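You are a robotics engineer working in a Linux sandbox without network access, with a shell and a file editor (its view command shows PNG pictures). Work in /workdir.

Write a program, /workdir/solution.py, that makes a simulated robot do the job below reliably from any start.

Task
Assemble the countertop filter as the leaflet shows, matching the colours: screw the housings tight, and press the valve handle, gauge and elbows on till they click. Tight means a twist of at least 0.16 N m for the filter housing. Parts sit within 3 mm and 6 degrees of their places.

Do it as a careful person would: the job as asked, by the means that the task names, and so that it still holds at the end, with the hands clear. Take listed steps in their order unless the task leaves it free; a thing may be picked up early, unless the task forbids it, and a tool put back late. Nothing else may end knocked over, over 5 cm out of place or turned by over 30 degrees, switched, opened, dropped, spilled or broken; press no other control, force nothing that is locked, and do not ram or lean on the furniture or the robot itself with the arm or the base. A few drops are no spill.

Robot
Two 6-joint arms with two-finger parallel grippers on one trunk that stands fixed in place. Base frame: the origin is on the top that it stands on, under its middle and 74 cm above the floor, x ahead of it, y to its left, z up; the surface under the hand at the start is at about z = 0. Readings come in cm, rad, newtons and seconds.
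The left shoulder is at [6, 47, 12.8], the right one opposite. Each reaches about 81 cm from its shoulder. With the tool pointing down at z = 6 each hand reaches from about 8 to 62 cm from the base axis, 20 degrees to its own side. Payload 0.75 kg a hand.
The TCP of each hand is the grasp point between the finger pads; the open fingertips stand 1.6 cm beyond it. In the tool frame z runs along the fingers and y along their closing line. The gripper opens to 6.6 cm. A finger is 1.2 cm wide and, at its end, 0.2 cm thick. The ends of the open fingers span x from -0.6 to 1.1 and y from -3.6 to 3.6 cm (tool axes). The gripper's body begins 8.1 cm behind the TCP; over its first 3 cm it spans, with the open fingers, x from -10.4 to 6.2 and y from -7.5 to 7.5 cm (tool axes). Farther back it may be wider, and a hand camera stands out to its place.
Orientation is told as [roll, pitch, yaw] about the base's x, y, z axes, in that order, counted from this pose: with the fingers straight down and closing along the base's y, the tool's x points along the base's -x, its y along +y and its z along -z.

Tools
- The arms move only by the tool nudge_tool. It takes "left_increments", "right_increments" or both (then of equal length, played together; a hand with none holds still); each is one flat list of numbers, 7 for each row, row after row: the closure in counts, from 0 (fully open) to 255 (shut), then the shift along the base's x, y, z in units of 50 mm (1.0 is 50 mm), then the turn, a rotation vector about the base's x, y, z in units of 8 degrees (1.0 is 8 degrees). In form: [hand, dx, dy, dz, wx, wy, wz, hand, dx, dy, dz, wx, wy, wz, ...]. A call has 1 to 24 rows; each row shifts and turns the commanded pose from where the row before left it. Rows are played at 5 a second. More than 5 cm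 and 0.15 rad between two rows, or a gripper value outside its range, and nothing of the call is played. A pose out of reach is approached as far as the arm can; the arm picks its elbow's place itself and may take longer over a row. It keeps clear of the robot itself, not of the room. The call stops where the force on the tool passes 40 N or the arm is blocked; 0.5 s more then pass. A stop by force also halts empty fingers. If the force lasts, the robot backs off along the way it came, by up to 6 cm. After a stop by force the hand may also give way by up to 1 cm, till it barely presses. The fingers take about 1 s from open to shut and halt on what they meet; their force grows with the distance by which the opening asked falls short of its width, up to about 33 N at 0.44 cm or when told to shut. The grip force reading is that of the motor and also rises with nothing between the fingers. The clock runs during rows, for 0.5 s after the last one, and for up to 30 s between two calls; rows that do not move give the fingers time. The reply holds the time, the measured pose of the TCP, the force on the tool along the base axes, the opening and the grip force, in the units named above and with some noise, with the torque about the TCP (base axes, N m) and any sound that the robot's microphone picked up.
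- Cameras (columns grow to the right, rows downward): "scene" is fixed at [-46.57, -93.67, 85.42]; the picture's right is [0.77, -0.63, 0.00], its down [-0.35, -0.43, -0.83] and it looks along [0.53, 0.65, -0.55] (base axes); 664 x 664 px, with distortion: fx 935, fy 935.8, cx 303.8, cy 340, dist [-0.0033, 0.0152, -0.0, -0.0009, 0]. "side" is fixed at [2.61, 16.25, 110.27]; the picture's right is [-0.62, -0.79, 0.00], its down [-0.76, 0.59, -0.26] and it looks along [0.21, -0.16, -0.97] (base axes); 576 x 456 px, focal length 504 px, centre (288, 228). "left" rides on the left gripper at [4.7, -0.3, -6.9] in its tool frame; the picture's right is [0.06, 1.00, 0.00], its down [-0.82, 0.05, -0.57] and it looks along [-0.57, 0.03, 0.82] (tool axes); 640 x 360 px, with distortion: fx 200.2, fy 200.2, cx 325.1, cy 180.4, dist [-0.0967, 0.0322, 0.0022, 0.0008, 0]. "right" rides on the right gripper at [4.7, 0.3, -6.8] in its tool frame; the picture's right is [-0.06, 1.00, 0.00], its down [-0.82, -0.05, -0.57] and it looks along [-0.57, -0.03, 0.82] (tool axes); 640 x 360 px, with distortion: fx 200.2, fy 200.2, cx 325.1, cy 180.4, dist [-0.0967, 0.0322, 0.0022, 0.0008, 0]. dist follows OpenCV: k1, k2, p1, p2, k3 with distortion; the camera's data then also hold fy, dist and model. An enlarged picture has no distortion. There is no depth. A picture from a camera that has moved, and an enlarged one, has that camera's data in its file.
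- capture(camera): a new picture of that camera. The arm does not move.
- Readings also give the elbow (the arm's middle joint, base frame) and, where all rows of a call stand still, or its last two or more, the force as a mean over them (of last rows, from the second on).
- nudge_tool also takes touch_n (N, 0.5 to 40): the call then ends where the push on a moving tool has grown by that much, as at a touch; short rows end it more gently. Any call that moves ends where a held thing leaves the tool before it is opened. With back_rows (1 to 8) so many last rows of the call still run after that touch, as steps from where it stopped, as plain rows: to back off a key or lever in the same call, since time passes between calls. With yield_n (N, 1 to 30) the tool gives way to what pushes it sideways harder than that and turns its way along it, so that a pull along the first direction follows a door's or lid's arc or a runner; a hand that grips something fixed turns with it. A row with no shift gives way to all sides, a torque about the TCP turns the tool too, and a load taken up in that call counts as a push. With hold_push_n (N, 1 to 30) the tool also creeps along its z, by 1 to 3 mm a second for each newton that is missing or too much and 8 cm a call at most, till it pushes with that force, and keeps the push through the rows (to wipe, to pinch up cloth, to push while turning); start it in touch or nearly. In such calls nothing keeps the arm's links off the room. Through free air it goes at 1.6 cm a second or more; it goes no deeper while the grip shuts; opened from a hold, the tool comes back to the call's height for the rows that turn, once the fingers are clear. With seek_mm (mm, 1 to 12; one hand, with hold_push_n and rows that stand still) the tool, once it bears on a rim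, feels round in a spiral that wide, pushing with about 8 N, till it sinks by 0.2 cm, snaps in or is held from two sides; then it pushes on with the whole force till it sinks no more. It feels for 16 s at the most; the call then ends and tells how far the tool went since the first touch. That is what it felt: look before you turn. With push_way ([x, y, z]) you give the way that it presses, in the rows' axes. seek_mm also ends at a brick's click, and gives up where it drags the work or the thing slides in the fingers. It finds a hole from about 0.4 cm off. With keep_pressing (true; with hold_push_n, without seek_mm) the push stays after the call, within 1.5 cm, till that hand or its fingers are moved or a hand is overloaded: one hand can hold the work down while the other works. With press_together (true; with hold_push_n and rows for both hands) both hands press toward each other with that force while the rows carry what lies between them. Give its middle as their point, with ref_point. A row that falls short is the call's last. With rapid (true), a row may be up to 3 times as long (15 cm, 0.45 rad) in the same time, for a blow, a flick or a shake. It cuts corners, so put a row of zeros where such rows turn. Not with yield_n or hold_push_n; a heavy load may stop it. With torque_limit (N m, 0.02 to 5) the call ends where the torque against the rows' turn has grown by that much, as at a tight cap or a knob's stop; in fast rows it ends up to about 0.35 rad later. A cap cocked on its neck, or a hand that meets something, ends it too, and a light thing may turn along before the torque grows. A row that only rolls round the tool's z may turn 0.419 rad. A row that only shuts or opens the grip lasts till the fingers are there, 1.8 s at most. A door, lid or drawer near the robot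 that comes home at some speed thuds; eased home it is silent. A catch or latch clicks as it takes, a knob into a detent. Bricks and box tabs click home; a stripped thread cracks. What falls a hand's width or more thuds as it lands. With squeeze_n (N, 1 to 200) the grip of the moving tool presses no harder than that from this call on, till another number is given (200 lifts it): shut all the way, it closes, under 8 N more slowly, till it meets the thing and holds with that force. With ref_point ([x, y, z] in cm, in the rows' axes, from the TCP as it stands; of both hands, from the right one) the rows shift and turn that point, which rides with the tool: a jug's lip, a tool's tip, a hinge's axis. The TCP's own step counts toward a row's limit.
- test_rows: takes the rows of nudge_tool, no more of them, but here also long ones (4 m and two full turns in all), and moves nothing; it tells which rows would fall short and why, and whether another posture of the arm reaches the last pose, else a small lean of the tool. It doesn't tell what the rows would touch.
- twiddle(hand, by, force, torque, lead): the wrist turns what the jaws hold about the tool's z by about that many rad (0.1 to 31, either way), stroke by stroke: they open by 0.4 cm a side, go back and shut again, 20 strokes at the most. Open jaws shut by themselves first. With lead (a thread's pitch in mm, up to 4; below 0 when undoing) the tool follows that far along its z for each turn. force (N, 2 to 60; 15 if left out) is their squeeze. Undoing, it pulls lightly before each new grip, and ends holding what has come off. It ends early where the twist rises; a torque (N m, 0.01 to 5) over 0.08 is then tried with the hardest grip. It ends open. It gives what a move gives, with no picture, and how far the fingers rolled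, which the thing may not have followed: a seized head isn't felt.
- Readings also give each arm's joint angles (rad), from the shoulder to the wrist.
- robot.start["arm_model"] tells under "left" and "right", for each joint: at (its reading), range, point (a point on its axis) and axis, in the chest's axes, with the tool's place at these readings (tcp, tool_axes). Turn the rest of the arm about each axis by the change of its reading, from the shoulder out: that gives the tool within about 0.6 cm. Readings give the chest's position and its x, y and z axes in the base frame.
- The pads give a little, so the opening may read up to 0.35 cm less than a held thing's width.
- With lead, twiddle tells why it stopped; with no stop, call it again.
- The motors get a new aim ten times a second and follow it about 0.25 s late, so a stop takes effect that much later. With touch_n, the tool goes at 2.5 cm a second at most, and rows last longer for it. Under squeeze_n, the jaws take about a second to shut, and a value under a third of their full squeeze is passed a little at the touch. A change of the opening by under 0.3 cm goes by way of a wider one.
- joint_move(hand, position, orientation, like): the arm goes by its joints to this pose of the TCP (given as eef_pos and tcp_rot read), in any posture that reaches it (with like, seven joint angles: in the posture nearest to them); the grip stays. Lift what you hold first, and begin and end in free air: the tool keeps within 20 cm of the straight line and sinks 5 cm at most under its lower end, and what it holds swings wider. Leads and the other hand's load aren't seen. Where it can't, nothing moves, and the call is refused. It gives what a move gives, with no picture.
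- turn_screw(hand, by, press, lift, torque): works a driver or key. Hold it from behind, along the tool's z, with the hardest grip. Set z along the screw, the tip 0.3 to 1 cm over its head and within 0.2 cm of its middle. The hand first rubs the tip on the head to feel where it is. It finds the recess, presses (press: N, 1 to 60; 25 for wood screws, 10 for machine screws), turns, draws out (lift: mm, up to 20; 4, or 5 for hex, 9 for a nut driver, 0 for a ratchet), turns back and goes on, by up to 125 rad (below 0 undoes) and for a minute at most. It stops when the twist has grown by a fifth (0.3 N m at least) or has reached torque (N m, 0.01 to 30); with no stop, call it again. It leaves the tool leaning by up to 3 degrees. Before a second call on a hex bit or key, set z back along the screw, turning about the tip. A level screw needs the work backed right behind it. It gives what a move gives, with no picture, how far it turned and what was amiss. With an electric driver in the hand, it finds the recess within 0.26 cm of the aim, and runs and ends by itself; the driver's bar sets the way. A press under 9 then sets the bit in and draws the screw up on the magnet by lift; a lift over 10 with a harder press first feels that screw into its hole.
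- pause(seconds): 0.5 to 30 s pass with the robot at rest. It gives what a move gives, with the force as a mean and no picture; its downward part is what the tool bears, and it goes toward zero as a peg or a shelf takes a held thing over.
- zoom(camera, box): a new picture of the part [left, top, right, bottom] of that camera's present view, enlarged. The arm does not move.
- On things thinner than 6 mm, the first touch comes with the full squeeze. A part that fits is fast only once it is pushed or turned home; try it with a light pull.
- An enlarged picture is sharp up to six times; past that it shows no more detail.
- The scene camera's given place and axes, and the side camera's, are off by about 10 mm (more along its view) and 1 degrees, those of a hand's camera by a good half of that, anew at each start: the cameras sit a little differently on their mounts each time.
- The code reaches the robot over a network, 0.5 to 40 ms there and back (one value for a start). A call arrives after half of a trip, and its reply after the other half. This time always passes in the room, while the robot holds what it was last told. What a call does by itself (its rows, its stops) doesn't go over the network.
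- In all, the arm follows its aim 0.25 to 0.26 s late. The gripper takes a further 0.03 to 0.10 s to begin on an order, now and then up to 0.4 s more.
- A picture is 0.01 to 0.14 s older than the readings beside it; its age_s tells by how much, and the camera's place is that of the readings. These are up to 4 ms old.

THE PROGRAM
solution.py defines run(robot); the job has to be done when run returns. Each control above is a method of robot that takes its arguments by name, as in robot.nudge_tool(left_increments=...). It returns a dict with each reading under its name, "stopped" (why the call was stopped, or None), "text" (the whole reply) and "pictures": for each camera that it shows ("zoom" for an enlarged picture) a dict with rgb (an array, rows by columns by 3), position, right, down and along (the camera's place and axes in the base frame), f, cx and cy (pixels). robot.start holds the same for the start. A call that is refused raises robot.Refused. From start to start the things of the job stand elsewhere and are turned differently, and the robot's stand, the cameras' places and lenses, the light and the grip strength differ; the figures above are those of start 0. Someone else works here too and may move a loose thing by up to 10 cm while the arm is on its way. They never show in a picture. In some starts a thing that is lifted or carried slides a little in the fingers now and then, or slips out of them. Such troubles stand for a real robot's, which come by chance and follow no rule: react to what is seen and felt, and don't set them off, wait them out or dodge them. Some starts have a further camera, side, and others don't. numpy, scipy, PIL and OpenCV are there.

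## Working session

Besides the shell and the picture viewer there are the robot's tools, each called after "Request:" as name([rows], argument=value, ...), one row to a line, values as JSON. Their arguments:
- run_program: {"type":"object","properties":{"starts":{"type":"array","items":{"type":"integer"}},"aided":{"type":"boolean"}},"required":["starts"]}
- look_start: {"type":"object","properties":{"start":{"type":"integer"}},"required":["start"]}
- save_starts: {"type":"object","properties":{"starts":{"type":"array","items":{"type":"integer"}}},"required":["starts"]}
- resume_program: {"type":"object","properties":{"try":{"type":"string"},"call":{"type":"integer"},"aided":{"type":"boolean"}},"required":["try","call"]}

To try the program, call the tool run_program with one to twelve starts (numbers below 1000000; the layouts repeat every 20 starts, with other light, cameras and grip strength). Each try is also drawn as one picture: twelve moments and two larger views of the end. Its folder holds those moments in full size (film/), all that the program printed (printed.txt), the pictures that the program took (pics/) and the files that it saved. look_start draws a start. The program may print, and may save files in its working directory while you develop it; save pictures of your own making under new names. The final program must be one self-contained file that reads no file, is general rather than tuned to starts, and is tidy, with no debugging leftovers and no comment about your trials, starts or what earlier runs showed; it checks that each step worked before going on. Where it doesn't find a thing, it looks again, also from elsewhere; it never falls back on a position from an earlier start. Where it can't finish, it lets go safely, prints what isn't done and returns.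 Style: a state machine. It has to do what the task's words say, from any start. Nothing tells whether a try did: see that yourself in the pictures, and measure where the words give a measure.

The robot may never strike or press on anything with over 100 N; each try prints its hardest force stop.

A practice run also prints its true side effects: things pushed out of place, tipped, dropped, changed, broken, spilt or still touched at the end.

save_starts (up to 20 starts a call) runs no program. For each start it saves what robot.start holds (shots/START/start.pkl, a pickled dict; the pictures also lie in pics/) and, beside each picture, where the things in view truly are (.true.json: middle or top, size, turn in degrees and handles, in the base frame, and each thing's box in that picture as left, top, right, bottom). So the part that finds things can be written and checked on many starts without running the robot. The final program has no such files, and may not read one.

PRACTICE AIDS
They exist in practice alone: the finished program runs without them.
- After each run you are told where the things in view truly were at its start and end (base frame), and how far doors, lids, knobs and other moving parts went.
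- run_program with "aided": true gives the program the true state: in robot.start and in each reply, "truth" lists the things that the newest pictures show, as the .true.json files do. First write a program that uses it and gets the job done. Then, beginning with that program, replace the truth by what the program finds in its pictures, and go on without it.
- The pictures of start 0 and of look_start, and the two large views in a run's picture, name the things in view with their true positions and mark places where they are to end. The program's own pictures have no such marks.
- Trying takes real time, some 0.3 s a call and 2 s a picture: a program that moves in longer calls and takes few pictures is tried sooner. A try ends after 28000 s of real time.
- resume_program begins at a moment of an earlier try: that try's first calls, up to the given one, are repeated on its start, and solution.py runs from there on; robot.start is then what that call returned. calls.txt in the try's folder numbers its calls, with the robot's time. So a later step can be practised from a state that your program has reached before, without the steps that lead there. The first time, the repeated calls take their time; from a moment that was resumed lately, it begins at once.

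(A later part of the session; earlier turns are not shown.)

```bash
cd /workdir; cat src/00_head.py src/10_geometry.py src/20_shapes.py src/25_parts.py
```

```text
"""Assemble the countertop filter."""
import itertools
from contextlib import suppress
from dataclasses import dataclass, field, replace
from enum import Enum, auto
from functools import cached_property, lru_cache, partial

import cv2
import numpy as np
from scipy.optimize import least_squares
from scipy.spatial import ConvexHull
from scipy.spatial.transform import Rotation


# ---------------------------------------------------------------------------
# Geometry. Lengths are in cm, angles in rad, poses are 4 x 4 matrices.
# ---------------------------------------------------------------------------

DEG = np.pi / 180
X, Y, Z = np.eye(3)


def turn(vector):
    """The pose that turns by a rotation vector."""
    pose = np.eye(4)
    pose[:3, :3] = cv2.Rodrigues(np.asarray(vector, float))[0]
    return pose


def shift(vector):
    pose = np.eye(4)
    pose[:3, 3] = vector
    return pose


def turn_about(point, vector):
    return shift(point) @ turn(vector) @ shift(-np.asarray(point))


def inverse(pose):
    result = np.eye(4)
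    result[:3, :3] = pose[:3, :3].T
    result[:3, 3] = -pose[:3, 3] @ pose[:3, :3]
    return result


def apply(pose, points):
    return np.asarray(points, float) @ pose[:3, :3].T + pose[:3, 3]


def rotation_vector(pose):
    return Rotation.from_matrix(pose[:3, :3]).as_rotvec()


def angle_of(pose):
    return norm(rotation_vector(pose))


def norm(vectors):
    return np.sqrt(np.square(vectors).sum(-1))


def unit(vectors):
    return vectors / (norm(vectors)[..., None] + 1e-12)


def wrap(angle, period=2 * np.pi):
    return (angle + period / 2) % period - period / 2


def swing(start, end):
    """The shortest rotation vector from one unit vector to another."""
    axis = np.cross(start, end)
    return unit(axis) * np.arctan2(norm(axis), start @ end)


def tilt_of(pose):
    return np.arccos(np.clip(pose[2, 2], -1, 1))


def stands(pose):
    return tilt_of(pose) < 30 * DEG


def yaw_of(pose):
    """The turn about the vertical that is left when the pose's tilt is taken out."""
    return np.arctan2(pose[1, 0] - pose[0, 1], pose[0, 0] + pose[1, 1])


def upright(place, yaw=0.0):
    return shift(place) @ turn(Z * yaw)


def level(pose):
    return upright(pose[:3, 3], yaw_of(pose))


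def blend(start, end, share):
    """A pose on the straight way from one pose to another."""
    return (shift(share * (end[:3, 3] - start[:3, 3]))
            @ turn_about(start[:3, 3], share * rotation_vector(end @ inverse(start))) @ start)


def circle(radius, z=0.0, centre=(0, 0), start=0.0, end=360.0, count=49):
    angles = np.linspace(start, end, count) * DEG
    return np.c_[centre[0] + radius * np.cos(angles), centre[1] + radius * np.sin(angles), np.full(count, z)]


def lathe(profile, centre=(0, 0), count=49):
    """The points of a round body, from its (radius, z) pairs."""
    return np.vstack([circle(radius, z, centre, count=count)[1:] for radius, z in profile])


def box(xs, ys, zs):
    return np.array(list(itertools.product(xs, ys, zs)), float)


# ---------------------------------------------------------------------------
# What the things look like
# ---------------------------------------------------------------------------

@dataclass(frozen=True)
class Paint:
    """A colour and the step in log(R), log(G), log(B) that marks its border.

    `bounds` takes log(R/G), log(B/G) and log(G), and gives values that are all above zero for this colour.
    """
    bounds: object
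    lead: tuple = None
    step: float = 0.15
    leeway: float = 0.12

    def covers(self, logs, strict=False):
        green = logs[..., 1]
        margin = np.minimum.reduce(self.bounds(logs[..., 0] - green, logs[..., 2] - green, green))
        return margin > (0 if strict else -self.leeway)

    def contrast(self, inside, outside):
        change = inside - outside
        return (norm(change) if self.lead is None else change @ np.float32(self.lead)) / self.step


RED = Paint(lambda r, b, g: [r - 0.42, r + b - 0.27], (1, -1.5, 0.5), 0.2)
BLUE = Paint(lambda r, b, g: [b - 0.16, b - r - 0.3], (-0.5, -0.5, 1), 0.2)
PALE_SKY = Paint(lambda r, b, g: [b, b - r - 0.05], (-0.6, 0, 1), 0.06, 0.08)
ORANGE = Paint(lambda r, b, g: [r - 0.42, -b - 0.3, 0.27 - abs(r + b)], (1, -1, 0), 0.12)
YELLOW = Paint(lambda r, b, g: [-b - r - 0.42, r], (-0.5, 1.5, -1), 0.2)
BRASS = replace(YELLOW, step=0.12, leeway=0.15)
GREENER = Paint(lambda r, b, g: [-r - b - 0.16], (-1, 1, 0), 0.06, 0)
TEAL = Paint(lambda r, b, g: [-r - 0.08, 0.05 - b])
SCALE = Paint(lambda r, b, g: [np.hypot(r - 0.06, b + 0.1) - 0.3], (0, 0, -1), 0.2)
BLACK = Paint(lambda r, b, g: [(4.25 - g) / 6, 0.15 - abs(r - 0.05), 0.17 - abs(b + 0.05)], (0, -1, 0), 0.22, 0.06)
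WHITE = Paint(lambda r, b, g: [(g - 4.4) / 8, 0.11 - abs(r - 0.07), 0.12 - abs(b + 0.08)], None, 0.17, 0.04)
CREAM = Paint(WHITE.bounds, (1, 0, 0), 0.08, 0.06)
GREY = Paint(lambda r, b, g: [(g - 4.0) / 8, 0.1 - abs(r), 0.11 - abs(b + 0.04)], (-1, 0, 1), 0.15, 0.05)
GLASS = Paint(lambda r, b, g: [g], None, 0.04)
DARKER = Paint(lambda r, b, g: [g], (0, -1, 0))
SHADE = Paint(lambda r, b, g: [g], None, 0.1)
METAL = Paint(lambda r, b, g: [0.25 - r], None, 0.2)


class Solid:
    """A convex body. Its outline depends on where it is seen from."""

    def __init__(self, points, paint=None, weight=1.0):
        self.points, self.paint, self.weight = np.asarray(points, float), paint, weight

    @cached_property
    def planes(self):
        """The faces, without those that are nearly parallel to a larger one."""
        hull = ConvexHull(self.points)
        corners = self.points[hull.simplices]
        areas = norm(np.cross(corners[:, 1] - corners[:, 0], corners[:, 2] - corners[:, 0]))
        kept = np.empty((0, 4))
        for plane in hull.equations[np.argsort(-areas)]:
            if (kept[:, :3] @ plane[:3] < 0.97).all():
                kept = np.vstack([kept, plane])
        return kept

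    @cached_property
    def middle(self):
        return (self.points.min(0) + self.points.max(0)) / 2

    @cached_property
    def radius(self):
        return norm(self.points - self.middle).max()

    def outline(self, pose):
        """Starts and ends of the border's pieces, with the paint on their left in the picture."""
        seen = apply(pose, self.points)
        points, seen = self.points[seen[:, 2] > 0.5], seen[seen[:, 2] > 0.5]
        if len(points) < 3:
            return points[:0], points[:0]
        order = cv2.convexHull(np.float32(1000 * seen[:, :2] / seen[:, 2:]), clockwise=True, returnPoints=False).ravel()
        return points[order], points[np.roll(order, -1)]

    def hides(self, pose, seen, margin, reach=1.0):
        """Which of the lines of sight, followed to `reach` times their length, pass through the body."""
        normals = self.planes[:, :3] @ pose[:3, :3].T
        room = margin - self.planes[:, 3] + normals @ pose[:3, 3]
        rate = seen @ normals.T
        crossing = room / np.where(abs(rate) < 1e-9, 1e-9, rate)
        enter = np.where(rate < 0, crossing, 0).max(1)
        leave = np.where(rate >= 0, crossing, reach).min(1)
        return np.maximum(enter, 0) < np.minimum(leave, reach)

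    def gap(self, points):
        """A lower bound of the points' distances from the body, below zero inside it."""
        return (points @ self.planes[:, :3].T + self.planes[:, 3]).max(-1)


class Patch:
    """A flat, painted area, given by its border, anticlockwise as seen from the side that it faces."""

    def __init__(self, points, paint, weight=1.0):
        self.points, self.paint, self.weight = np.asarray(points, float), paint, weight
        self.facing = unit(np.cross(self.points[:-1], self.points[1:]).sum(0))

    def outline(self, pose):
        count = len(self.points) - 1 if unit(inverse(pose)[:3, 3] - self.points.mean(0)) @ self.facing > 0.15 else 0
        return self.points[:count], self.points[1:count + 1]


def band(inner, outer, z, start=0, end=360):
    """The border of a piece of a flat ring."""
    points = np.vstack([circle(outer, z, start=start, end=end), circle(inner, z, start=end, end=start)])
    return np.vstack([points, points[:1]])


class Bore:
    """A round hole along z through which the background shows."""

    def __init__(self, radius, bottom, top, paint, weight=1.0):
        self.rim, self.ends, self.paint, self.weight = circle(radius)[::-1], (bottom, top), paint, weight

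    def outline(self, pose):
        starts, ends = self.rim[:-1].copy(), self.rim[1:].copy()
        wall_shows = ((inverse(pose)[:3, 3] - starts) * starts).sum(1) < 0
        starts[:, 2] = ends[:, 2] = np.where(wall_shows, *self.ends)
        return starts, ends


@dataclass
class Shape:
    solids: list
    borders: list

    @cached_property
    def points(self):
        return np.vstack([solid.points for solid in self.solids])


PLATE_TOP = 3.0
SOCKETS = {"sediment": (-8.8, 2.8), "carbon": (0.0, 2.8), "ceramic": (8.8, 2.8)}
STUBS = {"red": (-12.2, -4.2), "valve": (-4.4, -4.2), "gauge": (4.4, -4.2), "blue": (12.2, -4.2)}


def foot_shape():
    """Its origin is the middle of the plate's top; x runs from IN to OUT, y from the stubs to the sockets."""
    corners = [(x * 13.37, y * 5.17) for x in (-1, 1) for y in (-1, 1)]
    plate = Solid(np.vstack([lathe([(1.63, -2.35), (1.63, -0.15), (1.48, 0)], at, 25) for at in corners]), GREY, 0.4)
    rings = [Patch(circle(3.3, 0, SOCKETS[name], count=97), paint)
             for name, paint in (("sediment", CREAM), ("carbon", DARKER), ("ceramic", ORANGE))]
    discs = [Solid(lathe([(1.1, 0), (1.1, 0.44), (1.04, 0.5)], STUBS[name]), paint)
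             for name, paint in (("red", RED), ("valve", YELLOW), ("blue", BLUE))]
    discs.append(Solid(lathe([(1.1, 0), (1.1, 0.44), (1.04, 0.5)], STUBS["gauge"]), DARKER, 0.3))
    pins = [Solid(lathe([(radius, 0.5), (radius, top - 0.1), (radius - 0.1, top)], STUBS[name], 25), YELLOW, 0.5)
            for name, radius, top in (("red", 0.4, 1.8), ("gauge", 0.55, 1.7), ("blue", 0.4, 1.8))]
    blade = Solid(box((-0.5, 0.5), (-0.2, 0.2), (0.5, 1.5)) + [*STUBS["valve"], 0])
    necks = [Solid(lathe([(2.33, 0), (2.33, 1.2)], at), METAL, 0.6) for at in SOCKETS.values()]
    mouths = [Patch(circle(1.95, 1.2, at), SHADE, 0.4) for at in SOCKETS.values()]
    spigots = [Solid(lathe([(0.65, 0), (0.65, 2.4)], at, 25)) for at in SOCKETS.values()]
    dark_socket = Solid(lathe([(3.3, -0.2), (3.3, -0.1)], SOCKETS["carbon"], 25), BLACK)
    return Shape([*discs, *pins, blade, *necks, *spigots, dark_socket], [plate, *rings, *discs, *pins, *necks, *mouths])


def leaflet_shape():
    """Its origin is the middle of the lower edge; it leans back toward +x."""
    sheet = [(0, 21, 0), (0, -21, 0), (13.9, -21, 26.3), (13.9, 21, 26.3), (0, 21, 0)]
    return Shape([Solid([*sheet, (19.3, -21, 0), (19.3, 21, 0)])], [Patch(sheet, WHITE)])


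def cartridge_shape(paint):
    solids = [Solid(lathe([(radius, bottom), (radius, top)]), paint, weight)
              for radius, bottom, top, weight in ((1.8, 0, 0.5, 1.5), (1.74, 0.5, 7.7, 0.6), (1.8, 7.7, 8.2, 1))]
    return Shape(solids, [*solids, Patch(circle(1.8, 8.2), SHADE, 0.5), Patch(circle(0.9, 8.2), SHADE, 0.5)])


def housing_shape():
    collar = Solid(lathe([(2.87, 0), (2.87, 1.6)]), PALE_SKY)
    tube = Solid(lathe([(2.7, 1.6), (2.7, 9.05)]), GLASS, 0.5)
    body = Solid(lathe([(2.87, 0), (2.87, 1.6), (2.7, 9.3)], count=25), GLASS)
    return Shape([body], [collar, Bore(2.39, 0, 1.6, PALE_SKY), tube, Patch(circle(2.42, 9.0), GLASS, 0.2)])


def housing_sketch():
    return Shape([], [Patch(band(2.38, 2.88, 1.6), PALE_SKY), Solid(lathe([(2.7, 0), (2.7, 9.1)]), GLASS, 0.2)])


def handle_shape():
    body = Solid(np.vstack([box((-x, x), (-y, y), [z]) for z, cut in ((0, 0.08), (0.08, 0), (1.52, 0), (1.6, 0.08))
                            for x, y in ((0.54, 0.6 - cut), (2.12 - cut, 0.345 - cut), (2.2 - cut, 0.265 - cut))]), YELLOW)
    slot = Patch([(x * 0.6, y * 0.3, 0) for x, y in ((-1, -1), (-1, 1), (1, 1), (1, -1), (-1, -1))], DARKER)
    return Shape([body], [body, slot])


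def gauge_shape():
    head, stem = Solid(lathe([(2.0, 1.4), (2.0, 2.72)]), METAL, 0.3), Solid(lathe([(1.1, 0), (1.1, 1.4)], count=25), BRASS)
    scale = [Patch(band(1.36, 1.64, 2.72, *span), paint) for span, paint in (((-40, 220), SCALE), ((-40, 5), RED), ((5, 50), YELLOW))]
    underside = [Patch(circle(radius, z)[::-1], paint, 0.6) for radius, z, paint in ((2.0, 1.4, SHADE), (1.08, 0, BRASS), (0.66, 0, DARKER))]
    return Shape([head, stem], [head, stem, *scale, Patch(circle(0.19, 2.72), DARKER), *underside])


def gauge_sketch():
    return Shape([], [Patch(circle(1.95, 2.75), WHITE, 0.5), Patch(circle(1.75, 2.72, start=60, end=210), GREENER, 2)])


def elbow_shape(paint):
    """Its spout points along -y. Its glossy sides mirror the table, so they may look far from their paint."""
    dome = [(0.39 + 0.46 * np.cos(angle), 2.64 + 0.46 * np.sin(angle)) for angle in np.linspace(0, np.pi / 2, 6)]
    sideways = shift(Z * 2.22) @ turn(X * np.pi / 2)
    barrel = Solid(lathe([(0.85, 0), *dome], count=33), replace(paint, step=0.13, leeway=0.5))
    spout = Solid(apply(sideways, lathe([(0.72, 0), (0.72, 1.9)], count=33)), replace(paint, step=0.15, leeway=0.3))
    collet = Solid(apply(sideways, lathe([(0.62, 1.95), (0.62, 2.2)], count=13)))
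    return Shape([barrel, spout, collet], [barrel, spout])


@lru_cache(maxsize=64)
def finger_shape(width):
    """Both fingers in the tool's frame; their borders are those of the last 3 cm."""
    def section(side, z, xs, ys):
        return box(xs, [side * (width / 2 + 0.06 + y) for y in ys], [z])

    tips, roots = [], []
    for side in (-1, 1):
        middle = section(side, -1.4, (-1.67, 1.41), (0.41, 1.62))
        tips.append(Solid(np.vstack([section(side, 1.6, (-0.38, 0.78), (0, 0.35)), middle]), BLACK))
        roots.append(Solid(np.vstack([middle, section(side, -3.4, (-2.6, 2.1), (0.6, 2.7)),
                                      section(side, -5.3, (-3.2, 3.1), (0.7, 3.1)), section(side, -7.7, (-2.3, 2.3), (0.7, 3.1))])))
    return Shape(tips + roots, tips)


@lru_cache(maxsize=64)
def hand_points(width):
    """Points all over the fingers, the gripper's body, its cameras and the wrist, in the tool's frame."""
    def spread(low, high):
        return np.linspace(low, high, int(np.ceil((high - low) / 1.9)) + 1)

    points = [np.linspace(near, far, 4) for solid in finger_shape(width).solids
              for near, far in zip(solid.points, solid.points[4:])]
    points += [(one + other) / 2 for start in (0, 1) for one, other in zip(points[start::4], points[start + 2::4])]
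    for extents in (((-2.2, 2.2), (-7.5, 7.5), (-9.6, -7.7)), ((4.3, 6.4), (-1.9, 1.9), (-8.5, -6.6)),
                    ((-10.4, -2.9), (-2.8, 2.8), (-14.2, -10.5)), ((-2.8, 2.8), (-3.7, 3.7), (-22, -14.5))):
        points.append(box(*(spread(*extent) for extent in extents)))
    return np.unique(np.vstack(points).round(2), axis=0)


# ---------------------------------------------------------------------------
# The parts and the steps of the leaflet
# ---------------------------------------------------------------------------

@dataclass(frozen=True)
class Pinch:
    """Where the pads can meet a part. Without a closing line, any line across the part's axis will do."""
    point: tuple
    width: float
    line: tuple = None
    effort: float = 0.0

    @property
    def opening(self):
        return min(self.width + 2, FULL_WIDTH)


@dataclass(frozen=True)
class Gate:
    """A height over the plate at which a part's underside must be within `play` of its seat's axis."""
    height: float
    play: float = 0.06


@dataclass(eq=False)
class Kind:
    """`marks` gives a point for each telling paint, and `period` the turn after which the part is the same again.

    `home` is the height of its underside over the plate when it sits, and `tumbles` are the turns that lead
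    to the other ways in which it can lie. A `sketch` stands in for borders too fine to be seen from afar.
    """
    shape: Shape
    marks: dict
    pinches: list
    period: float
    gates: list
    home: float
    tumbles: list
    clear_share: float = 0.75
    sketch: Shape = None

    @property
    def snaps(self):
        """Whether it is pressed onto one of the foot's stubs."""
        return self.home > 0

    @cached_property
    def hull(self):
        return Solid(self.shape.points)

    @cached_property
    def screens(self):
        """The bodies that hide what is behind it."""
        return [solid for solid in self.shape.solids if solid.paint is not GLASS] or self.shape.borders[:1]

    @cached_property
    def silhouette(self):
        return Shape(self.shape.solids, [border for border in self.shape.borders if isinstance(border, Solid)])

    def from_afar(self, pose):
        return (self.sketch or self.shape) if stands(pose) else self.silhouette

    def top(self, pose):
        return apply(pose, self.shape.points)[:, 2].max()

    def bottom(self, pose):
        return apply(pose, self.shape.points)[:, 2].min()

    def resting(self, attitude, place=(0, 0, 0)):
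        """The pose with which it lies, so turned, on a point of a level surface."""
        return shift(place - np.r_[apply(attitude, self.hull.middle)[:2], self.bottom(attitude)]) @ attitude


def cartridge(paint):
    return Kind(cartridge_shape(paint), marks={paint: (0, 0, 5.0)}, pinches=[Pinch((0, 0, 6.1), 3.5)], period=0,
                gates=[Gate(2.4, 0.08)], home=0, tumbles=[X * np.pi / 2])


def elbow(paint):
    return Kind(elbow_shape(paint), marks={paint: (0, 0, 2.0)}, period=2 * np.pi,
                pinches=[Pinch((0, 0, 1.6), 1.7, (1, 0, 0)), Pinch((0, -0.53, 2.05), 2.75, (0, 1, 0), 1.0)],
                gates=[Gate(1.8)], home=0.5, tumbles=[Y * np.pi / 2, -Y * np.pi / 2])


HOUSING = Kind(housing_shape(), marks={PALE_SKY: (0, 2.7, 1.4)}, pinches=[Pinch((0, 0, 7.0), 5.4)], period=0,
               gates=[Gate(8.2, 0.3), Gate(1.2)], home=0, tumbles=[X * np.pi / 2, X * np.pi],
               clear_share=0.6, sketch=housing_sketch())
HANDLE = Kind(handle_shape(), marks={YELLOW: (0, 0, 0.8)}, period=np.pi,
              pinches=[Pinch((0, 0, 0.85), 1.2, (0, 1, 0)), Pinch((0, 0, 0.85), 4.4, (1, 0, 0), 1.5)],
              gates=[Gate(1.5)], home=0.5, tumbles=[X * np.pi / 2, X * np.pi])
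GAUGE = Kind(gauge_shape(), marks={WHITE: (0, 0, 2.7), YELLOW: (0.85, 0, 0.2)}, period=2 * np.pi,
             pinches=[Pinch((0, 0, 1.9), 4.0)], gates=[Gate(1.7)], home=0.5,
             tumbles=[X * np.pi / 2, X * 55 * DEG, X * np.pi], clear_share=0.65, sketch=gauge_sketch())
CARTRIDGES = {"sediment": cartridge(WHITE), "carbon": cartridge(BLACK), "ceramic": cartridge(ORANGE)}
ELBOWS = {"red": elbow(RED), "blue": elbow(BLUE)}
PLAINEST_FIRST = [CARTRIDGES["ceramic"], *ELBOWS.values(), HANDLE, CARTRIDGES["carbon"], HOUSING, CARTRIDGES["sediment"], GAUGE]
FOOT, LEAFLET = foot_shape(), leaflet_shape()
PLATE = FOOT.borders[0]
THREAD_LENGTH, THREAD_TURN = 0.9, 6 * np.pi


@dataclass(eq=False)
class Part:
    """A loose part. While it is lost, its pose is only the place at which to begin looking.

    `snags` are the closing lines along which the fingers didn't get round it.
    """
    kind: Kind
    pose: np.ndarray = field(default_factory=lambda: shift(X * 30))
    lost: bool = True
    sought: bool = False
    snags: list = field(default_factory=list)


@dataclass(eq=False)
class Job:
    """A seat on the foot. Its part is first seated, then fast (clicked or screwed tight), and done once checked."""
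    step: int
    name: str
    kind: Kind
    place: tuple
    seated: bool = False
    fast: bool = False
    done: bool = False
    turned: float = 0.0
    twist: float = 0.0
    attempts: int = 0
    doubts: int = 0
    setbacks: int = 0

    def seat(self, height):
        return shift([*self.place, height])


def list_jobs():
    return [*(Job(2, f"{name} cartridge", kind, SOCKETS[name]) for name, kind in CARTRIDGES.items()),
            *(Job(3, f"housing of the {name} cartridge", HOUSING, place) for name, place in SOCKETS.items()),
            Job(4, "valve handle", HANDLE, STUBS["valve"]),
            Job(5, "gauge", GAUGE, STUBS["gauge"]),
            *(Job(6, f"{name} elbow", kind, STUBS[name]) for name, kind in ELBOWS.items())]
```

```bash
cd /workdir; cat src/30_vision.py src/40_kinematics.py src/50_arm.py
```

```text
# ---------------------------------------------------------------------------
# Vision: shapes are fitted to the borders of their paint
# ---------------------------------------------------------------------------

class Picture:
    def __init__(self, data):
        self.rgb = cv2.GaussianBlur(np.float32(data["rgb"]), (0, 0), 0.7)
        self.logs = np.log(self.rgb + 8)
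        self.size = np.array(self.rgb.shape[1::-1])
        self.focal = np.array([data["f"], data.get("fy", data["f"])])
        self.centre = np.array([data["cx"], data["cy"]])
        self.distortion = np.array(data.get("dist", np.zeros(5)), float)
        self.pose = shift(data["position"])
        self.pose[:3, :3] = Rotation.from_matrix(np.array([data["right"], data["down"], data["along"]]).T).as_matrix()

    def remove_cast(self, cast):
        self.logs -= np.float32(cast)
        self.rgb = np.exp(self.logs) - 8

    def project(self, points):
        """Pixels of points in the camera's frame."""
        x, y = np.moveaxis(np.clip(points[..., :2] / np.maximum(points[..., 2:], 0.1), -4, 4), -1, 0)
        k1, k2, p1, p2, k3 = self.distortion
        r = x * x + y * y
        gain = 1 + r * (k1 + r * (k2 + r * k3))
        return self.centre + self.focal * np.stack([x * gain + 2 * p1 * x * y + p2 * (r + 2 * x * x),
                                                    y * gain + 2 * p2 * x * y + p1 * (r + 2 * y * y)], -1)

    def rays(self, pixels):
        """Lines of sight in the camera's frame."""
        flat = (np.reshape(pixels, (-1, 1, 2)) - self.centre) / self.focal
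        flat = cv2.undistortPointsIter(flat, np.eye(3), self.distortion, None, None, (cv2.TERM_CRITERIA_COUNT, 30, 0))
        return np.c_[flat[:, 0], np.ones(len(flat))]

    def shows(self, pixels, margin=3):
        return ((pixels > margin) & (pixels < self.size - 1 - margin)).all(-1)

    def values(self, image, points):
        """What an image of this picture's size holds where points of the camera's frame show."""
        columns, rows = np.clip(np.rint(self.project(points)), 0, self.size - 1).astype(int).T
        return image[rows, columns]

    def find_border(self, pixels, normals, paint, reach):
        """How far out along each normal the paint ends, and where such an end was found."""
        offsets = np.arange(-np.ceil(reach) - 3, np.ceil(reach) + 3.1, 0.5)
        where = np.float32(pixels[:, None] + offsets[:, None] * normals[:, None])
        colours = np.maximum(cv2.remap(self.rgb, where, None, cv2.INTER_CUBIC, borderMode=cv2.BORDER_REPLICATE), 0)
        logs = np.log(colours + 8)
        slope = norm(colours[:, 5:-3] - colours[:, 3:-5])
        before, here, after = slope[:, :-2], slope[:, 1:-1], slope[:, 2:]
        inside, outside, offsets = logs[:, :-10], logs[:, 10:], offsets[5:-5]
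        contrast = paint.contrast(inside, outside)
        steep = 5 * here > norm(colours[:, :-10] - colours[:, 10:])
        valid = (here >= before) & (here > after) & steep & (contrast > 1) & paint.covers(inside)
        merit = np.where(valid, np.sqrt(np.clip(contrast, 0, 4) * here) * np.exp(-(offsets / reach) ** 2), 0)
        best = np.arange(len(pixels)), merit.argmax(1)
        bend = np.minimum(before[best] - 2 * here[best] + after[best], -1e-6)
        return offsets[best[1]] + np.clip(0.25 * (before[best] - after[best]) / bend, -0.5, 0.5), valid[best]


def border_samples(picture, shape, pose, blockers):
    """For each border: points of it that show, with their pixels and outward normals."""
    bodies = [*((solid, pose) for solid in shape.solids if solid.paint is not GLASS), *blockers]
    middles = np.reshape([apply(place, solid.middle) for solid, place in bodies], (-1, 3))
    grazing = np.square(middles).sum(1) - np.square([solid.radius for solid, _ in bodies])
    for border in shape.borders:
        starts, ends = border.outline(pose)
        if not len(starts):
            continue
        lengths = norm(unit(apply(pose, ends)) - unit(apply(pose, starts))) * picture.focal[0] + 1e-9
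        total = np.r_[0, np.cumsum(lengths)]
        along = np.arange(0, total[-1], np.clip(total[-1] / 150, 1.5, 6))
        piece = np.searchsorted(total, along, "right") - 1
        directions = (ends - starts)[piece]
        points = starts[piece] + directions * ((along - total[piece]) / lengths[piece])[:, None]
        seen = apply(pose, points)
        keep = np.flatnonzero(picture.shows(picture.project(seen)) & (seen[:, 2] > 1))
        for solid, place in itertools.compress(bodies, (np.square(unit(seen[keep]) @ middles.T) > grazing).any(0)):
            alike = solid.paint is not None and solid.paint.bounds is border.paint.bounds
            if solid is not border or place is not pose:
                keep = keep[~solid.hides(place, seen[keep], 0.03 * alike if place is pose else 0.08, 9.0 if alike else 0.995)]
        if len(keep):
            pixels = picture.project(seen[keep])
            tangents = unit(picture.project(apply(pose, points[keep] + 1e-3 * unit(directions[keep]))) - pixels)
            yield border, points[keep], pixels, np.c_[-tangents[:, 1], tangents[:, 0]]


@dataclass
class Fit:
    """A pose, with the amount of border that should show at it and the amount that does."""
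    pose: np.ndarray
    shown: float = 0.0
    expected: float = 0.0
    covariance: np.ndarray = field(default_factory=lambda: np.eye(6))

    @property
    def share(self):
        return self.shown / (self.expected + 4)

    @property
    def merit(self):
        return self.shown - 0.45 * self.expected


def best_of(fits):
    return max(fits, key=lambda fit: fit.merit + 20 * fit.share, default=Fit(np.eye(4)))


def sweep(picture, shape, pose, offsets, gap, blockers=()):
    """Find the best shift of a pose, comparing colours `gap` to either side of the borders."""
    shown, expected = np.zeros(len(offsets)), 0.0
    for border, points, _, normals in border_samples(picture, shape, pose, blockers):
        stride = 1 + len(points) // 50
        seen, normals = apply(pose, points[::stride]), normals[::stride]
        pixels = picture.project(np.float32(seen + offsets[:, None]))
        normals = normals * np.maximum(1.5, gap * picture.focal[0] / seen[:, 2:])
        inside, outside = (cv2.remap(picture.logs, np.float32(pixels + way * normals), None, cv2.INTER_LINEAR) for way in (-1, 1))
        evidence = np.clip(border.paint.contrast(inside, outside) / 2, 0, 1) * border.paint.covers(inside)
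        shown += border.weight * stride * (evidence * picture.shows(pixels + normals, 0)).sum(1)
        expected += border.weight * stride * len(seen)
    return Fit(shift(offsets[shown.argmax()]) @ pose, shown.max(), expected)


def match_borders(picture, shape, pose, blockers, reach):
    """For each border point that is found: the point, the plane of sight through it, its weight and its spread."""
    found, expected = [np.empty((0, 8))], 0.0
    for border, points, pixels, normals in border_samples(picture, shape, pose, blockers):
        scale = picture.focal[0] / np.median(apply(pose, points)[:, 2])
        span = np.clip(reach * scale, max(2, 0.05 * scale), 60)
        offsets, valid = picture.find_border(pixels, normals, border.paint, span)
        expected += border.weight * len(points)
        if valid.any():
            pixels, normals = (pixels + offsets[:, None] * normals)[valid], normals[valid]
            rays = picture.rays(pixels)
            planes = np.cross(rays, picture.rays(pixels + np.c_[normals[:, 1], -normals[:, 0]]))
            planes /= (planes * picture.rays(pixels + normals)).sum(1)[:, None]
            found.append(np.c_[points[valid], planes, np.tile([border.weight, span / 3], (len(rays), 1))])
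    return np.vstack(found), expected


def fit_shape(picture, shape, guess, prior, blockers=(), reach=0.5, slack=(0.1, 0.1, 0.1, 2, 2, 2)):
    """Refine a shape's pose in the camera's frame.

    `reach` is how far off the guess may look, `slack` how far the pose may turn about and
    shift along the shape's own axes from `prior`.
    """
    pose, stiffness = guess, 1 / np.square(slack)
    for narrowing in (1, 0.7, 0.45, 0.25, 0.12, 0, 0):
        found, expected = match_borders(picture, shape, pose, blockers, narrowing * reach)
        if len(found) < 10:
            return Fit(guess, 0.0, expected)
        points, planes, trust, spread = found[:, :3], found[:, 3:6], found[:, 6], found[:, 7]
        for _ in range(4):
            seen = apply(pose, points)
            errors = (planes * seen).sum(1) / seen[:, 2]
            rates = planes @ pose[:3, :3] / seen[:, 2:]
            rates = np.c_[np.cross(points, rates), rates]
            weights = trust / (1 + (errors / spread) ** 2) ** 2 / (2 * spread) ** 2
            drift = inverse(prior) @ pose
            covariance = np.linalg.inv(rates.T @ (rates * weights[:, None]) + np.diag(stiffness))
            step = -covariance @ (rates.T @ (weights * errors) + stiffness * np.r_[rotation_vector(drift), drift[:3, 3]])
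            pose = pose @ shift(step[3:]) @ turn(step[:3])
    return Fit(pose, trust[abs(errors) < 1.8 * spread].sum(), expected, covariance)

# ---------------------------------------------------------------------------
# Kinematics
# ---------------------------------------------------------------------------

POINT_DOWN = turn(Y * np.pi)
FLANGE = turn(Y * np.pi / 2)
MOVING_JOINTS = [0, 1, 3, 4, 5, 6]


class Linkage:
    """Waist, shoulder, elbow and a wrist whose three axes meet; the left arm mirrors the right."""

    def __init__(self, model, chest):
        points, at = np.array(model["point"]), model["at"]
        side = model["axis"][0][2]
        self.signs = np.array([side, 1, 1, side, 1, side])
        self.limits = np.array(model["range"])[MOVING_JOINTS]
        self.shoulder = points[1] + chest
        self.upper, self.fore, self.tool = norm(np.diff([points[1], points[3], points[5], model["tcp"]], axis=0))
        upper, heading = points[3] - points[1], side * at[0]
        self.crook = np.arctan2(upper[0] * np.cos(heading) + upper[1] * np.sin(heading), upper[2]) - at[1]

    def pose(self, joints):
        waist, shoulder, elbow, roll, pitch, spin = joints
        return (upright(self.shoulder, waist) @ turn(Y * (shoulder + self.crook)) @ shift(Z * self.upper)
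                @ turn(Y * (elbow - self.crook - np.pi / 2)) @ shift(X * self.fore)
                @ turn(X * roll) @ turn(Y * pitch) @ turn(X * spin) @ shift(X * self.tool) @ FLANGE)

    def levers(self, joints):
        """How far out the wrist is from the shoulder and from the elbow, in arm segments."""
        fore = np.sin(joints[1] + joints[2])
        return np.array([0, np.sin(joints[1] + self.crook) + fore, fore, 0, 0, 0])

    def stretch(self, pose):
        """How much farther the wrist could go from the shoulder."""
        return self.upper + self.fore - norm(apply(pose, -Z * self.tool) - self.shoulder)

    def joints(self, pose):
        wrist = apply(pose, -Z * self.tool) - self.shoulder
        span = min(norm(wrist), self.upper + self.fore - 1e-6)
        waist = np.arctan2(wrist[1], wrist[0])
        bend = np.arccos((span ** 2 - self.upper ** 2 - self.fore ** 2) / (2 * self.upper * self.fore))
        lean = np.arctan2(norm(wrist[:2]), wrist[2]) - np.arctan2(self.fore * np.sin(bend), self.upper + self.fore * np.cos(bend))
        rest = inverse(turn(Z * waist) @ turn(Y * (lean + bend - np.pi / 2))) @ pose @ inverse(FLANGE)
        return np.array([waist, lean - self.crook, bend + self.crook, np.arctan2(rest[1, 0], -rest[2, 0]),
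                         np.arccos(np.clip(rest[0, 0], -1, 1)), np.arctan2(rest[0, 1], rest[0, 2])])


# ---------------------------------------------------------------------------
# One arm with its gripper and camera
# ---------------------------------------------------------------------------

FULL_WIDTH = 6.6
PAD = np.array([0.15, 0, 1.3])
JOINT_SPRINGS = np.array([43, 200, 190, 50, 37, 15])
JOINT_FRICTION = np.array([6, 1, 1, 2.5, 1.5, 6]) / 1000
JOINT_MARGINS = np.array([0.2, 0.03, 0.035, 0.6, 0.04, 0.13])
ERROR_SPREAD = np.r_[[0.03] * 6, 0.01, 0.01, [0.008] * 3, [0.12] * 3]
ROOM_FRONT, ROOM_LEFT = 66.0, 61.0


class Setback(Exception):
    """A step didn't work."""


class Blocked(Setback):
    """There is no clear way to a pose, and nothing has moved."""


def tool_pose(pad, yaw, lean=0.0):
    """The pose with the pads at a point; a lean above zero swings the fingers away from the camera's side."""
    return upright(pad, yaw) @ turn(-Y * lean) @ POINT_DOWN @ shift(-PAD)


class Arm:
    """Poses are true ones: `errors` holds the joints' offsets, their sag and the tool's offset from the readings."""

    def __init__(self, robot, side):
        self.robot, self.side = robot, side
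        self.linkage = Linkage(robot.start["arm_model"][side], np.array(robot.start["chest position"]))
        self.errors, self.cast = np.zeros(len(ERROR_SPREAD)), np.zeros(3)
        self.closure, self.sounds = 0.0, []
        self.take_readings(robot.start)
        self.aim, self.trim, self.adrift = self.joints, np.zeros(6), True
        self.lens = Picture(robot.start["pictures"][side])
        self.mount = self.given_mount = inverse(self.lens.pose) @ self.linkage.pose(self.joints)

    def take_readings(self, reply):
        self.width = float(reply[f"{self.side}_width"])
        self.force, self.torque = np.array(reply[f"{self.side}_ft_force"]), np.array(reply[f"{self.side}_wrist_torque"])
        attitude = turn(Rotation.from_euler("xyz", reply[f"{self.side}_tcp_rot"]).as_rotvec())
        self.joints = self.linkage.joints(shift(reply[f"{self.side}_eef_pos"]) @ attitude @ POINT_DOWN)
        self.take_sounds(reply)

    def take_sounds(self, reply):
        if reply.get("heard"):
            self.sounds.append((str(reply["heard"]), self.pose[:3, 3]))

    def drift(self, joints, errors):
        return errors[:6] + self.linkage.levers(joints) * [0, *errors[6:8], 0, 0, 0]

    def pose_at(self, joints, errors=None):
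        errors = self.errors if errors is None else errors
        return self.linkage.pose(joints + self.drift(joints, errors)) @ shift(errors[11:]) @ turn(errors[8:11])

    def joints_for(self, pose):
        joints = self.linkage.joints(pose @ turn(-self.errors[8:11]) @ shift(-self.errors[11:]))
        return joints - self.drift(joints - self.drift(joints, self.errors), self.errors)

    @property
    def pose(self):
        return self.pose_at(self.joints)

    @property
    def camera(self):
        return self.pose @ inverse(self.mount)

    @property
    def twist(self):
        return abs(self.torque @ self.pose[:3, 2])

    def sag(self, joints):
        return 0.012 * self.linkage.levers(joints)

    def reaches(self, pose, spare, margins=JOINT_MARGINS):
        """Whether the joints have room to spare at a pose, with the back of the upper arm off the wall."""
        if self.linkage.stretch(pose) < spare:
            return False
        joints = self.joints_for(pose)
        back = self.linkage.shoulder[1] + self.linkage.upper * np.sin(joints[1]) * np.sin(joints[0])
        return bool((joints > self.linkage.limits[:, 0] + margins).all() and (joints < self.linkage.limits[:, 1] - margins).all()
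                    and joints[4] > 0.3 and back < ROOM_LEFT - 2.5)

    def eased(self, pose, pivot=PAD, spare=0.5):
        """The pose, leant about a point of the tool as little as brings it within reach, or None."""
        across = unit(np.cross(Z, pose[:3, 3] - self.linkage.shoulder))
        for lean in sorted(np.arange(-30, 31) * 1.5 * DEG, key=abs):
            leant = turn_about(apply(pose, pivot), across * lean) @ pose
            if self.reaches(leant, spare):
                return leant
        return None

    def station(self, radius, heading, height, lean=0.0):
        """A pose that faces away from the shoulder; the heading counts toward the other arm."""
        heading *= -np.sign(self.linkage.shoulder[1])
        place = self.linkage.shoulder[:2] + radius * np.array([np.cos(heading), np.sin(heading)])
        return tool_pose([*place, height], heading, lean)

    def reset(self, pose):
        """Go to a pose by the joints, after which the aim is known exactly."""
        aim = self.joints_for(pose)
        aim -= self.sag(aim)
        pose, like = self.linkage.pose(aim), np.insert(aim * self.linkage.signs, 2, 0)
        angles = Rotation.from_matrix((pose @ inverse(POINT_DOWN))[:3, :3]).as_euler("xyz")
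        self.take_readings(self.robot.joint_move(hand=self.side, position=pose[:3, 3].tolist(),
                                                 orientation=angles.tolist(), like=like.tolist()))
        self.aim, self.adrift = aim, False

    def play(self, aims, **options):
        """Send aims as rows. The robot rounds each shift to 0.01 cm, so the places are rounded first."""
        for first in range(0, len(aims), 24):
            batch, rows = aims[first:first + 24], []
            for before, after in itertools.pairwise(map(self.linkage.pose, [self.aim, *batch])):
                rows += [self.closure, *(after.round(2) - before.round(2))[:3, 3] / 5,
                         *rotation_vector(after @ inverse(before)) / (8 * DEG)]
            reply = self.robot.nudge_tool(**{f"{self.side}_increments": [float(value) for value in rows]}, **options)
            self.take_readings(reply)
            self.aim = batch[-1]
            if reply["stopped"] or "out of reach" in reply["text"]:
                self.aim, self.adrift = self.joints - self.sag(self.joints), True
                raise Setback(reply["stopped"] or "a pose was out of reach")

    def follow(self, way, step, push=0.0, **options):
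        """Pass through closely spaced joint angles, by `step` cm a row at most, and slowly near both ends.

        The aims run ahead of the joints by as much as weight and friction hold them back, and by a push downward.
        """
        aims, drag = [self.aim], np.zeros(6)
        for before, joints in itertools.pairwise([self.joints, *way]):
            drag, sag = np.clip(drag + (joints - before) / 0.002, -1, 1), self.sag(joints)
            aims.append(joints - sag + drag * (JOINT_FRICTION + 0.55 * abs(sag)) + self.trim + self.yielding(joints, push))
        pairs = list(itertools.pairwise(map(self.linkage.pose, aims)))
        lengths = np.array([norm((after - before)[:3, 3]) for before, after in pairs])
        angles = np.array([norm(rotation_vector(after @ inverse(before))) for before, after in pairs])
        covered = np.cumsum(lengths) - lengths / 2
        steps = np.minimum(step, 0.7 + 0.5 * np.minimum(covered, lengths.sum() - covered))
        rows = np.r_[0, np.cumsum(np.maximum(lengths / steps, angles / 0.13) + 1e-6)]
        times = np.linspace(0, rows[-1], int(np.ceil(rows[-1])) + 1)[1:]
        self.play([*np.array([np.interp(times, rows, values) for values in np.transpose(aims)]).T, aims[-1]], **options)

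    def move(self, goal, push=0.0, **options):
        """Move straight to a pose, and learn from how far the joints that moved end from it."""
        start, before = self.pose, self.joints
        way = [self.joints_for(blend(start, goal, share)) for share in np.linspace(0, 1, 13)[1:]]
        self.follow(way, 0.6, push, **options)
        if not push:
            self.trim = np.clip(self.trim + 0.5 * (way[-1] - self.joints) * (abs(way[-1] - before) > 0.003), -0.008, 0.008)

    def steer(self, goal, point, push=0.0):
        """Move toward a pose so that a point of the tool gets where the pose has it.

        Small sideways errors are left to the wrist, whose joints stick the least.
        """
        pose, target = self.pose, apply(goal, point)
        twist = rotation_vector(goal @ inverse(pose))
        if norm((target - apply(pose, point))[:2]) < 0.4 and norm(twist[:2]) < 1.5 * DEG:
            pose = turn_about(apply(pose, point), Z * twist[2]) @ pose
            wrist, here = apply(pose, -Z * self.linkage.tool), apply(pose, point)
            goal = turn_about(wrist, np.cross(Z, target - here) / (here - wrist)[2]) @ pose
            goal = shift(target - apply(goal, point)) @ goal
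        self.move(goal, push)

    def yielding(self, joints, force):
        """How far the joints give way under a push of the tool straight down."""
        if not force:
            return 0.0
        heights = [apply(self.linkage.pose(joints + change), PAD)[2] for change in 1e-4 * np.eye(7, 6)]
        return -force * (np.array(heights[:6]) - heights[6]) / 1e-2 / JOINT_SPRINGS

    def set_opening(self, width):
        """The opening that the next move brings about."""
        self.closure = np.clip(255 * (1 - width / FULL_WIDTH), 0, 255)

    def grip(self, width):
        self.set_opening(width)
        self.play([self.aim] * 3)

    def look(self, points=None):
        """A view from the hand's camera: all of it, or an enlargement of some points in the room."""
        if points is None:
            reply = self.robot.capture(camera=self.side)
        else:
            pixels, size = self.lens.project(apply(inverse(self.camera), points)), self.lens.size
            half = size * np.clip(((np.ptp(pixels, axis=0) + 24) / size).max(), 1 / 6, 0.9) / 2
            middle = np.clip((pixels.min(0) + pixels.max(0)) / 2, half, size - half)
            reply = self.robot.zoom(camera=self.side, box=[int(value) for value in (*(middle - half), *(middle + half))])
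        self.take_sounds(reply)
        picture = Picture(reply["pictures"][self.side if points is None else "zoom"])
        picture.remove_cast(self.cast)
        self.joints = self.linkage.joints(picture.pose @ self.given_mount)
        return View(self, picture, self.joints, round(self.width, 1))


@dataclass(eq=False)
class View:
    """A picture with the arm's state. Its methods take and give poses in the room."""
    arm: Arm
    picture: Picture
    joints: np.ndarray
    width: float

    @property
    def camera(self):
        return self.arm.pose_at(self.joints) @ inverse(self.arm.mount)

    def blockers(self, things):
        to_camera = inverse(self.camera)
        return ([(solid, self.arm.mount) for solid in finger_shape(self.width).solids]
                + [(solid, to_camera @ pose) for solid, pose in things])

    def fit(self, shape, guess, things=(), prior=None, **options):
        camera = self.camera
        prior = inverse(camera) @ (guess if prior is None else prior)
        fit = fit_shape(self.picture, shape, inverse(camera) @ guess, prior, self.blockers(things), **options)
        return replace(fit, pose=camera @ fit.pose)

    def sweep(self, shape, pose, offsets, gap, things=()):
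        camera = self.camera
        fit = sweep(self.picture, shape, inverse(camera) @ pose, offsets @ camera[:3, :3], gap, self.blockers(things))
        return replace(fit, pose=camera @ fit.pose)

    def values(self, image, points):
        return self.picture.values(image, apply(inverse(self.camera), points))

    def shows(self, points, things=()):
        """Which of the points are in plain view."""
        seen = apply(inverse(self.camera), points)
        plain = self.picture.shows(self.picture.project(seen)) & (seen[:, 2] > 3)
        lines = unit(seen)
        for solid, place in self.blockers(things):
            middle = apply(place, solid.middle)
            near = plain & (np.square(lines @ middle) > middle @ middle - solid.radius ** 2)
            plain[near] = ~solid.hides(place, seen[near], 0.1)
        return plain

    def overlooks(self, points):
        """Whether the camera looks down on points steeply enough."""
        camera = self.camera[:3, 3]
        return norm(points[..., :2] - camera[:2]) < 1.1 * camera[2] + 4
```

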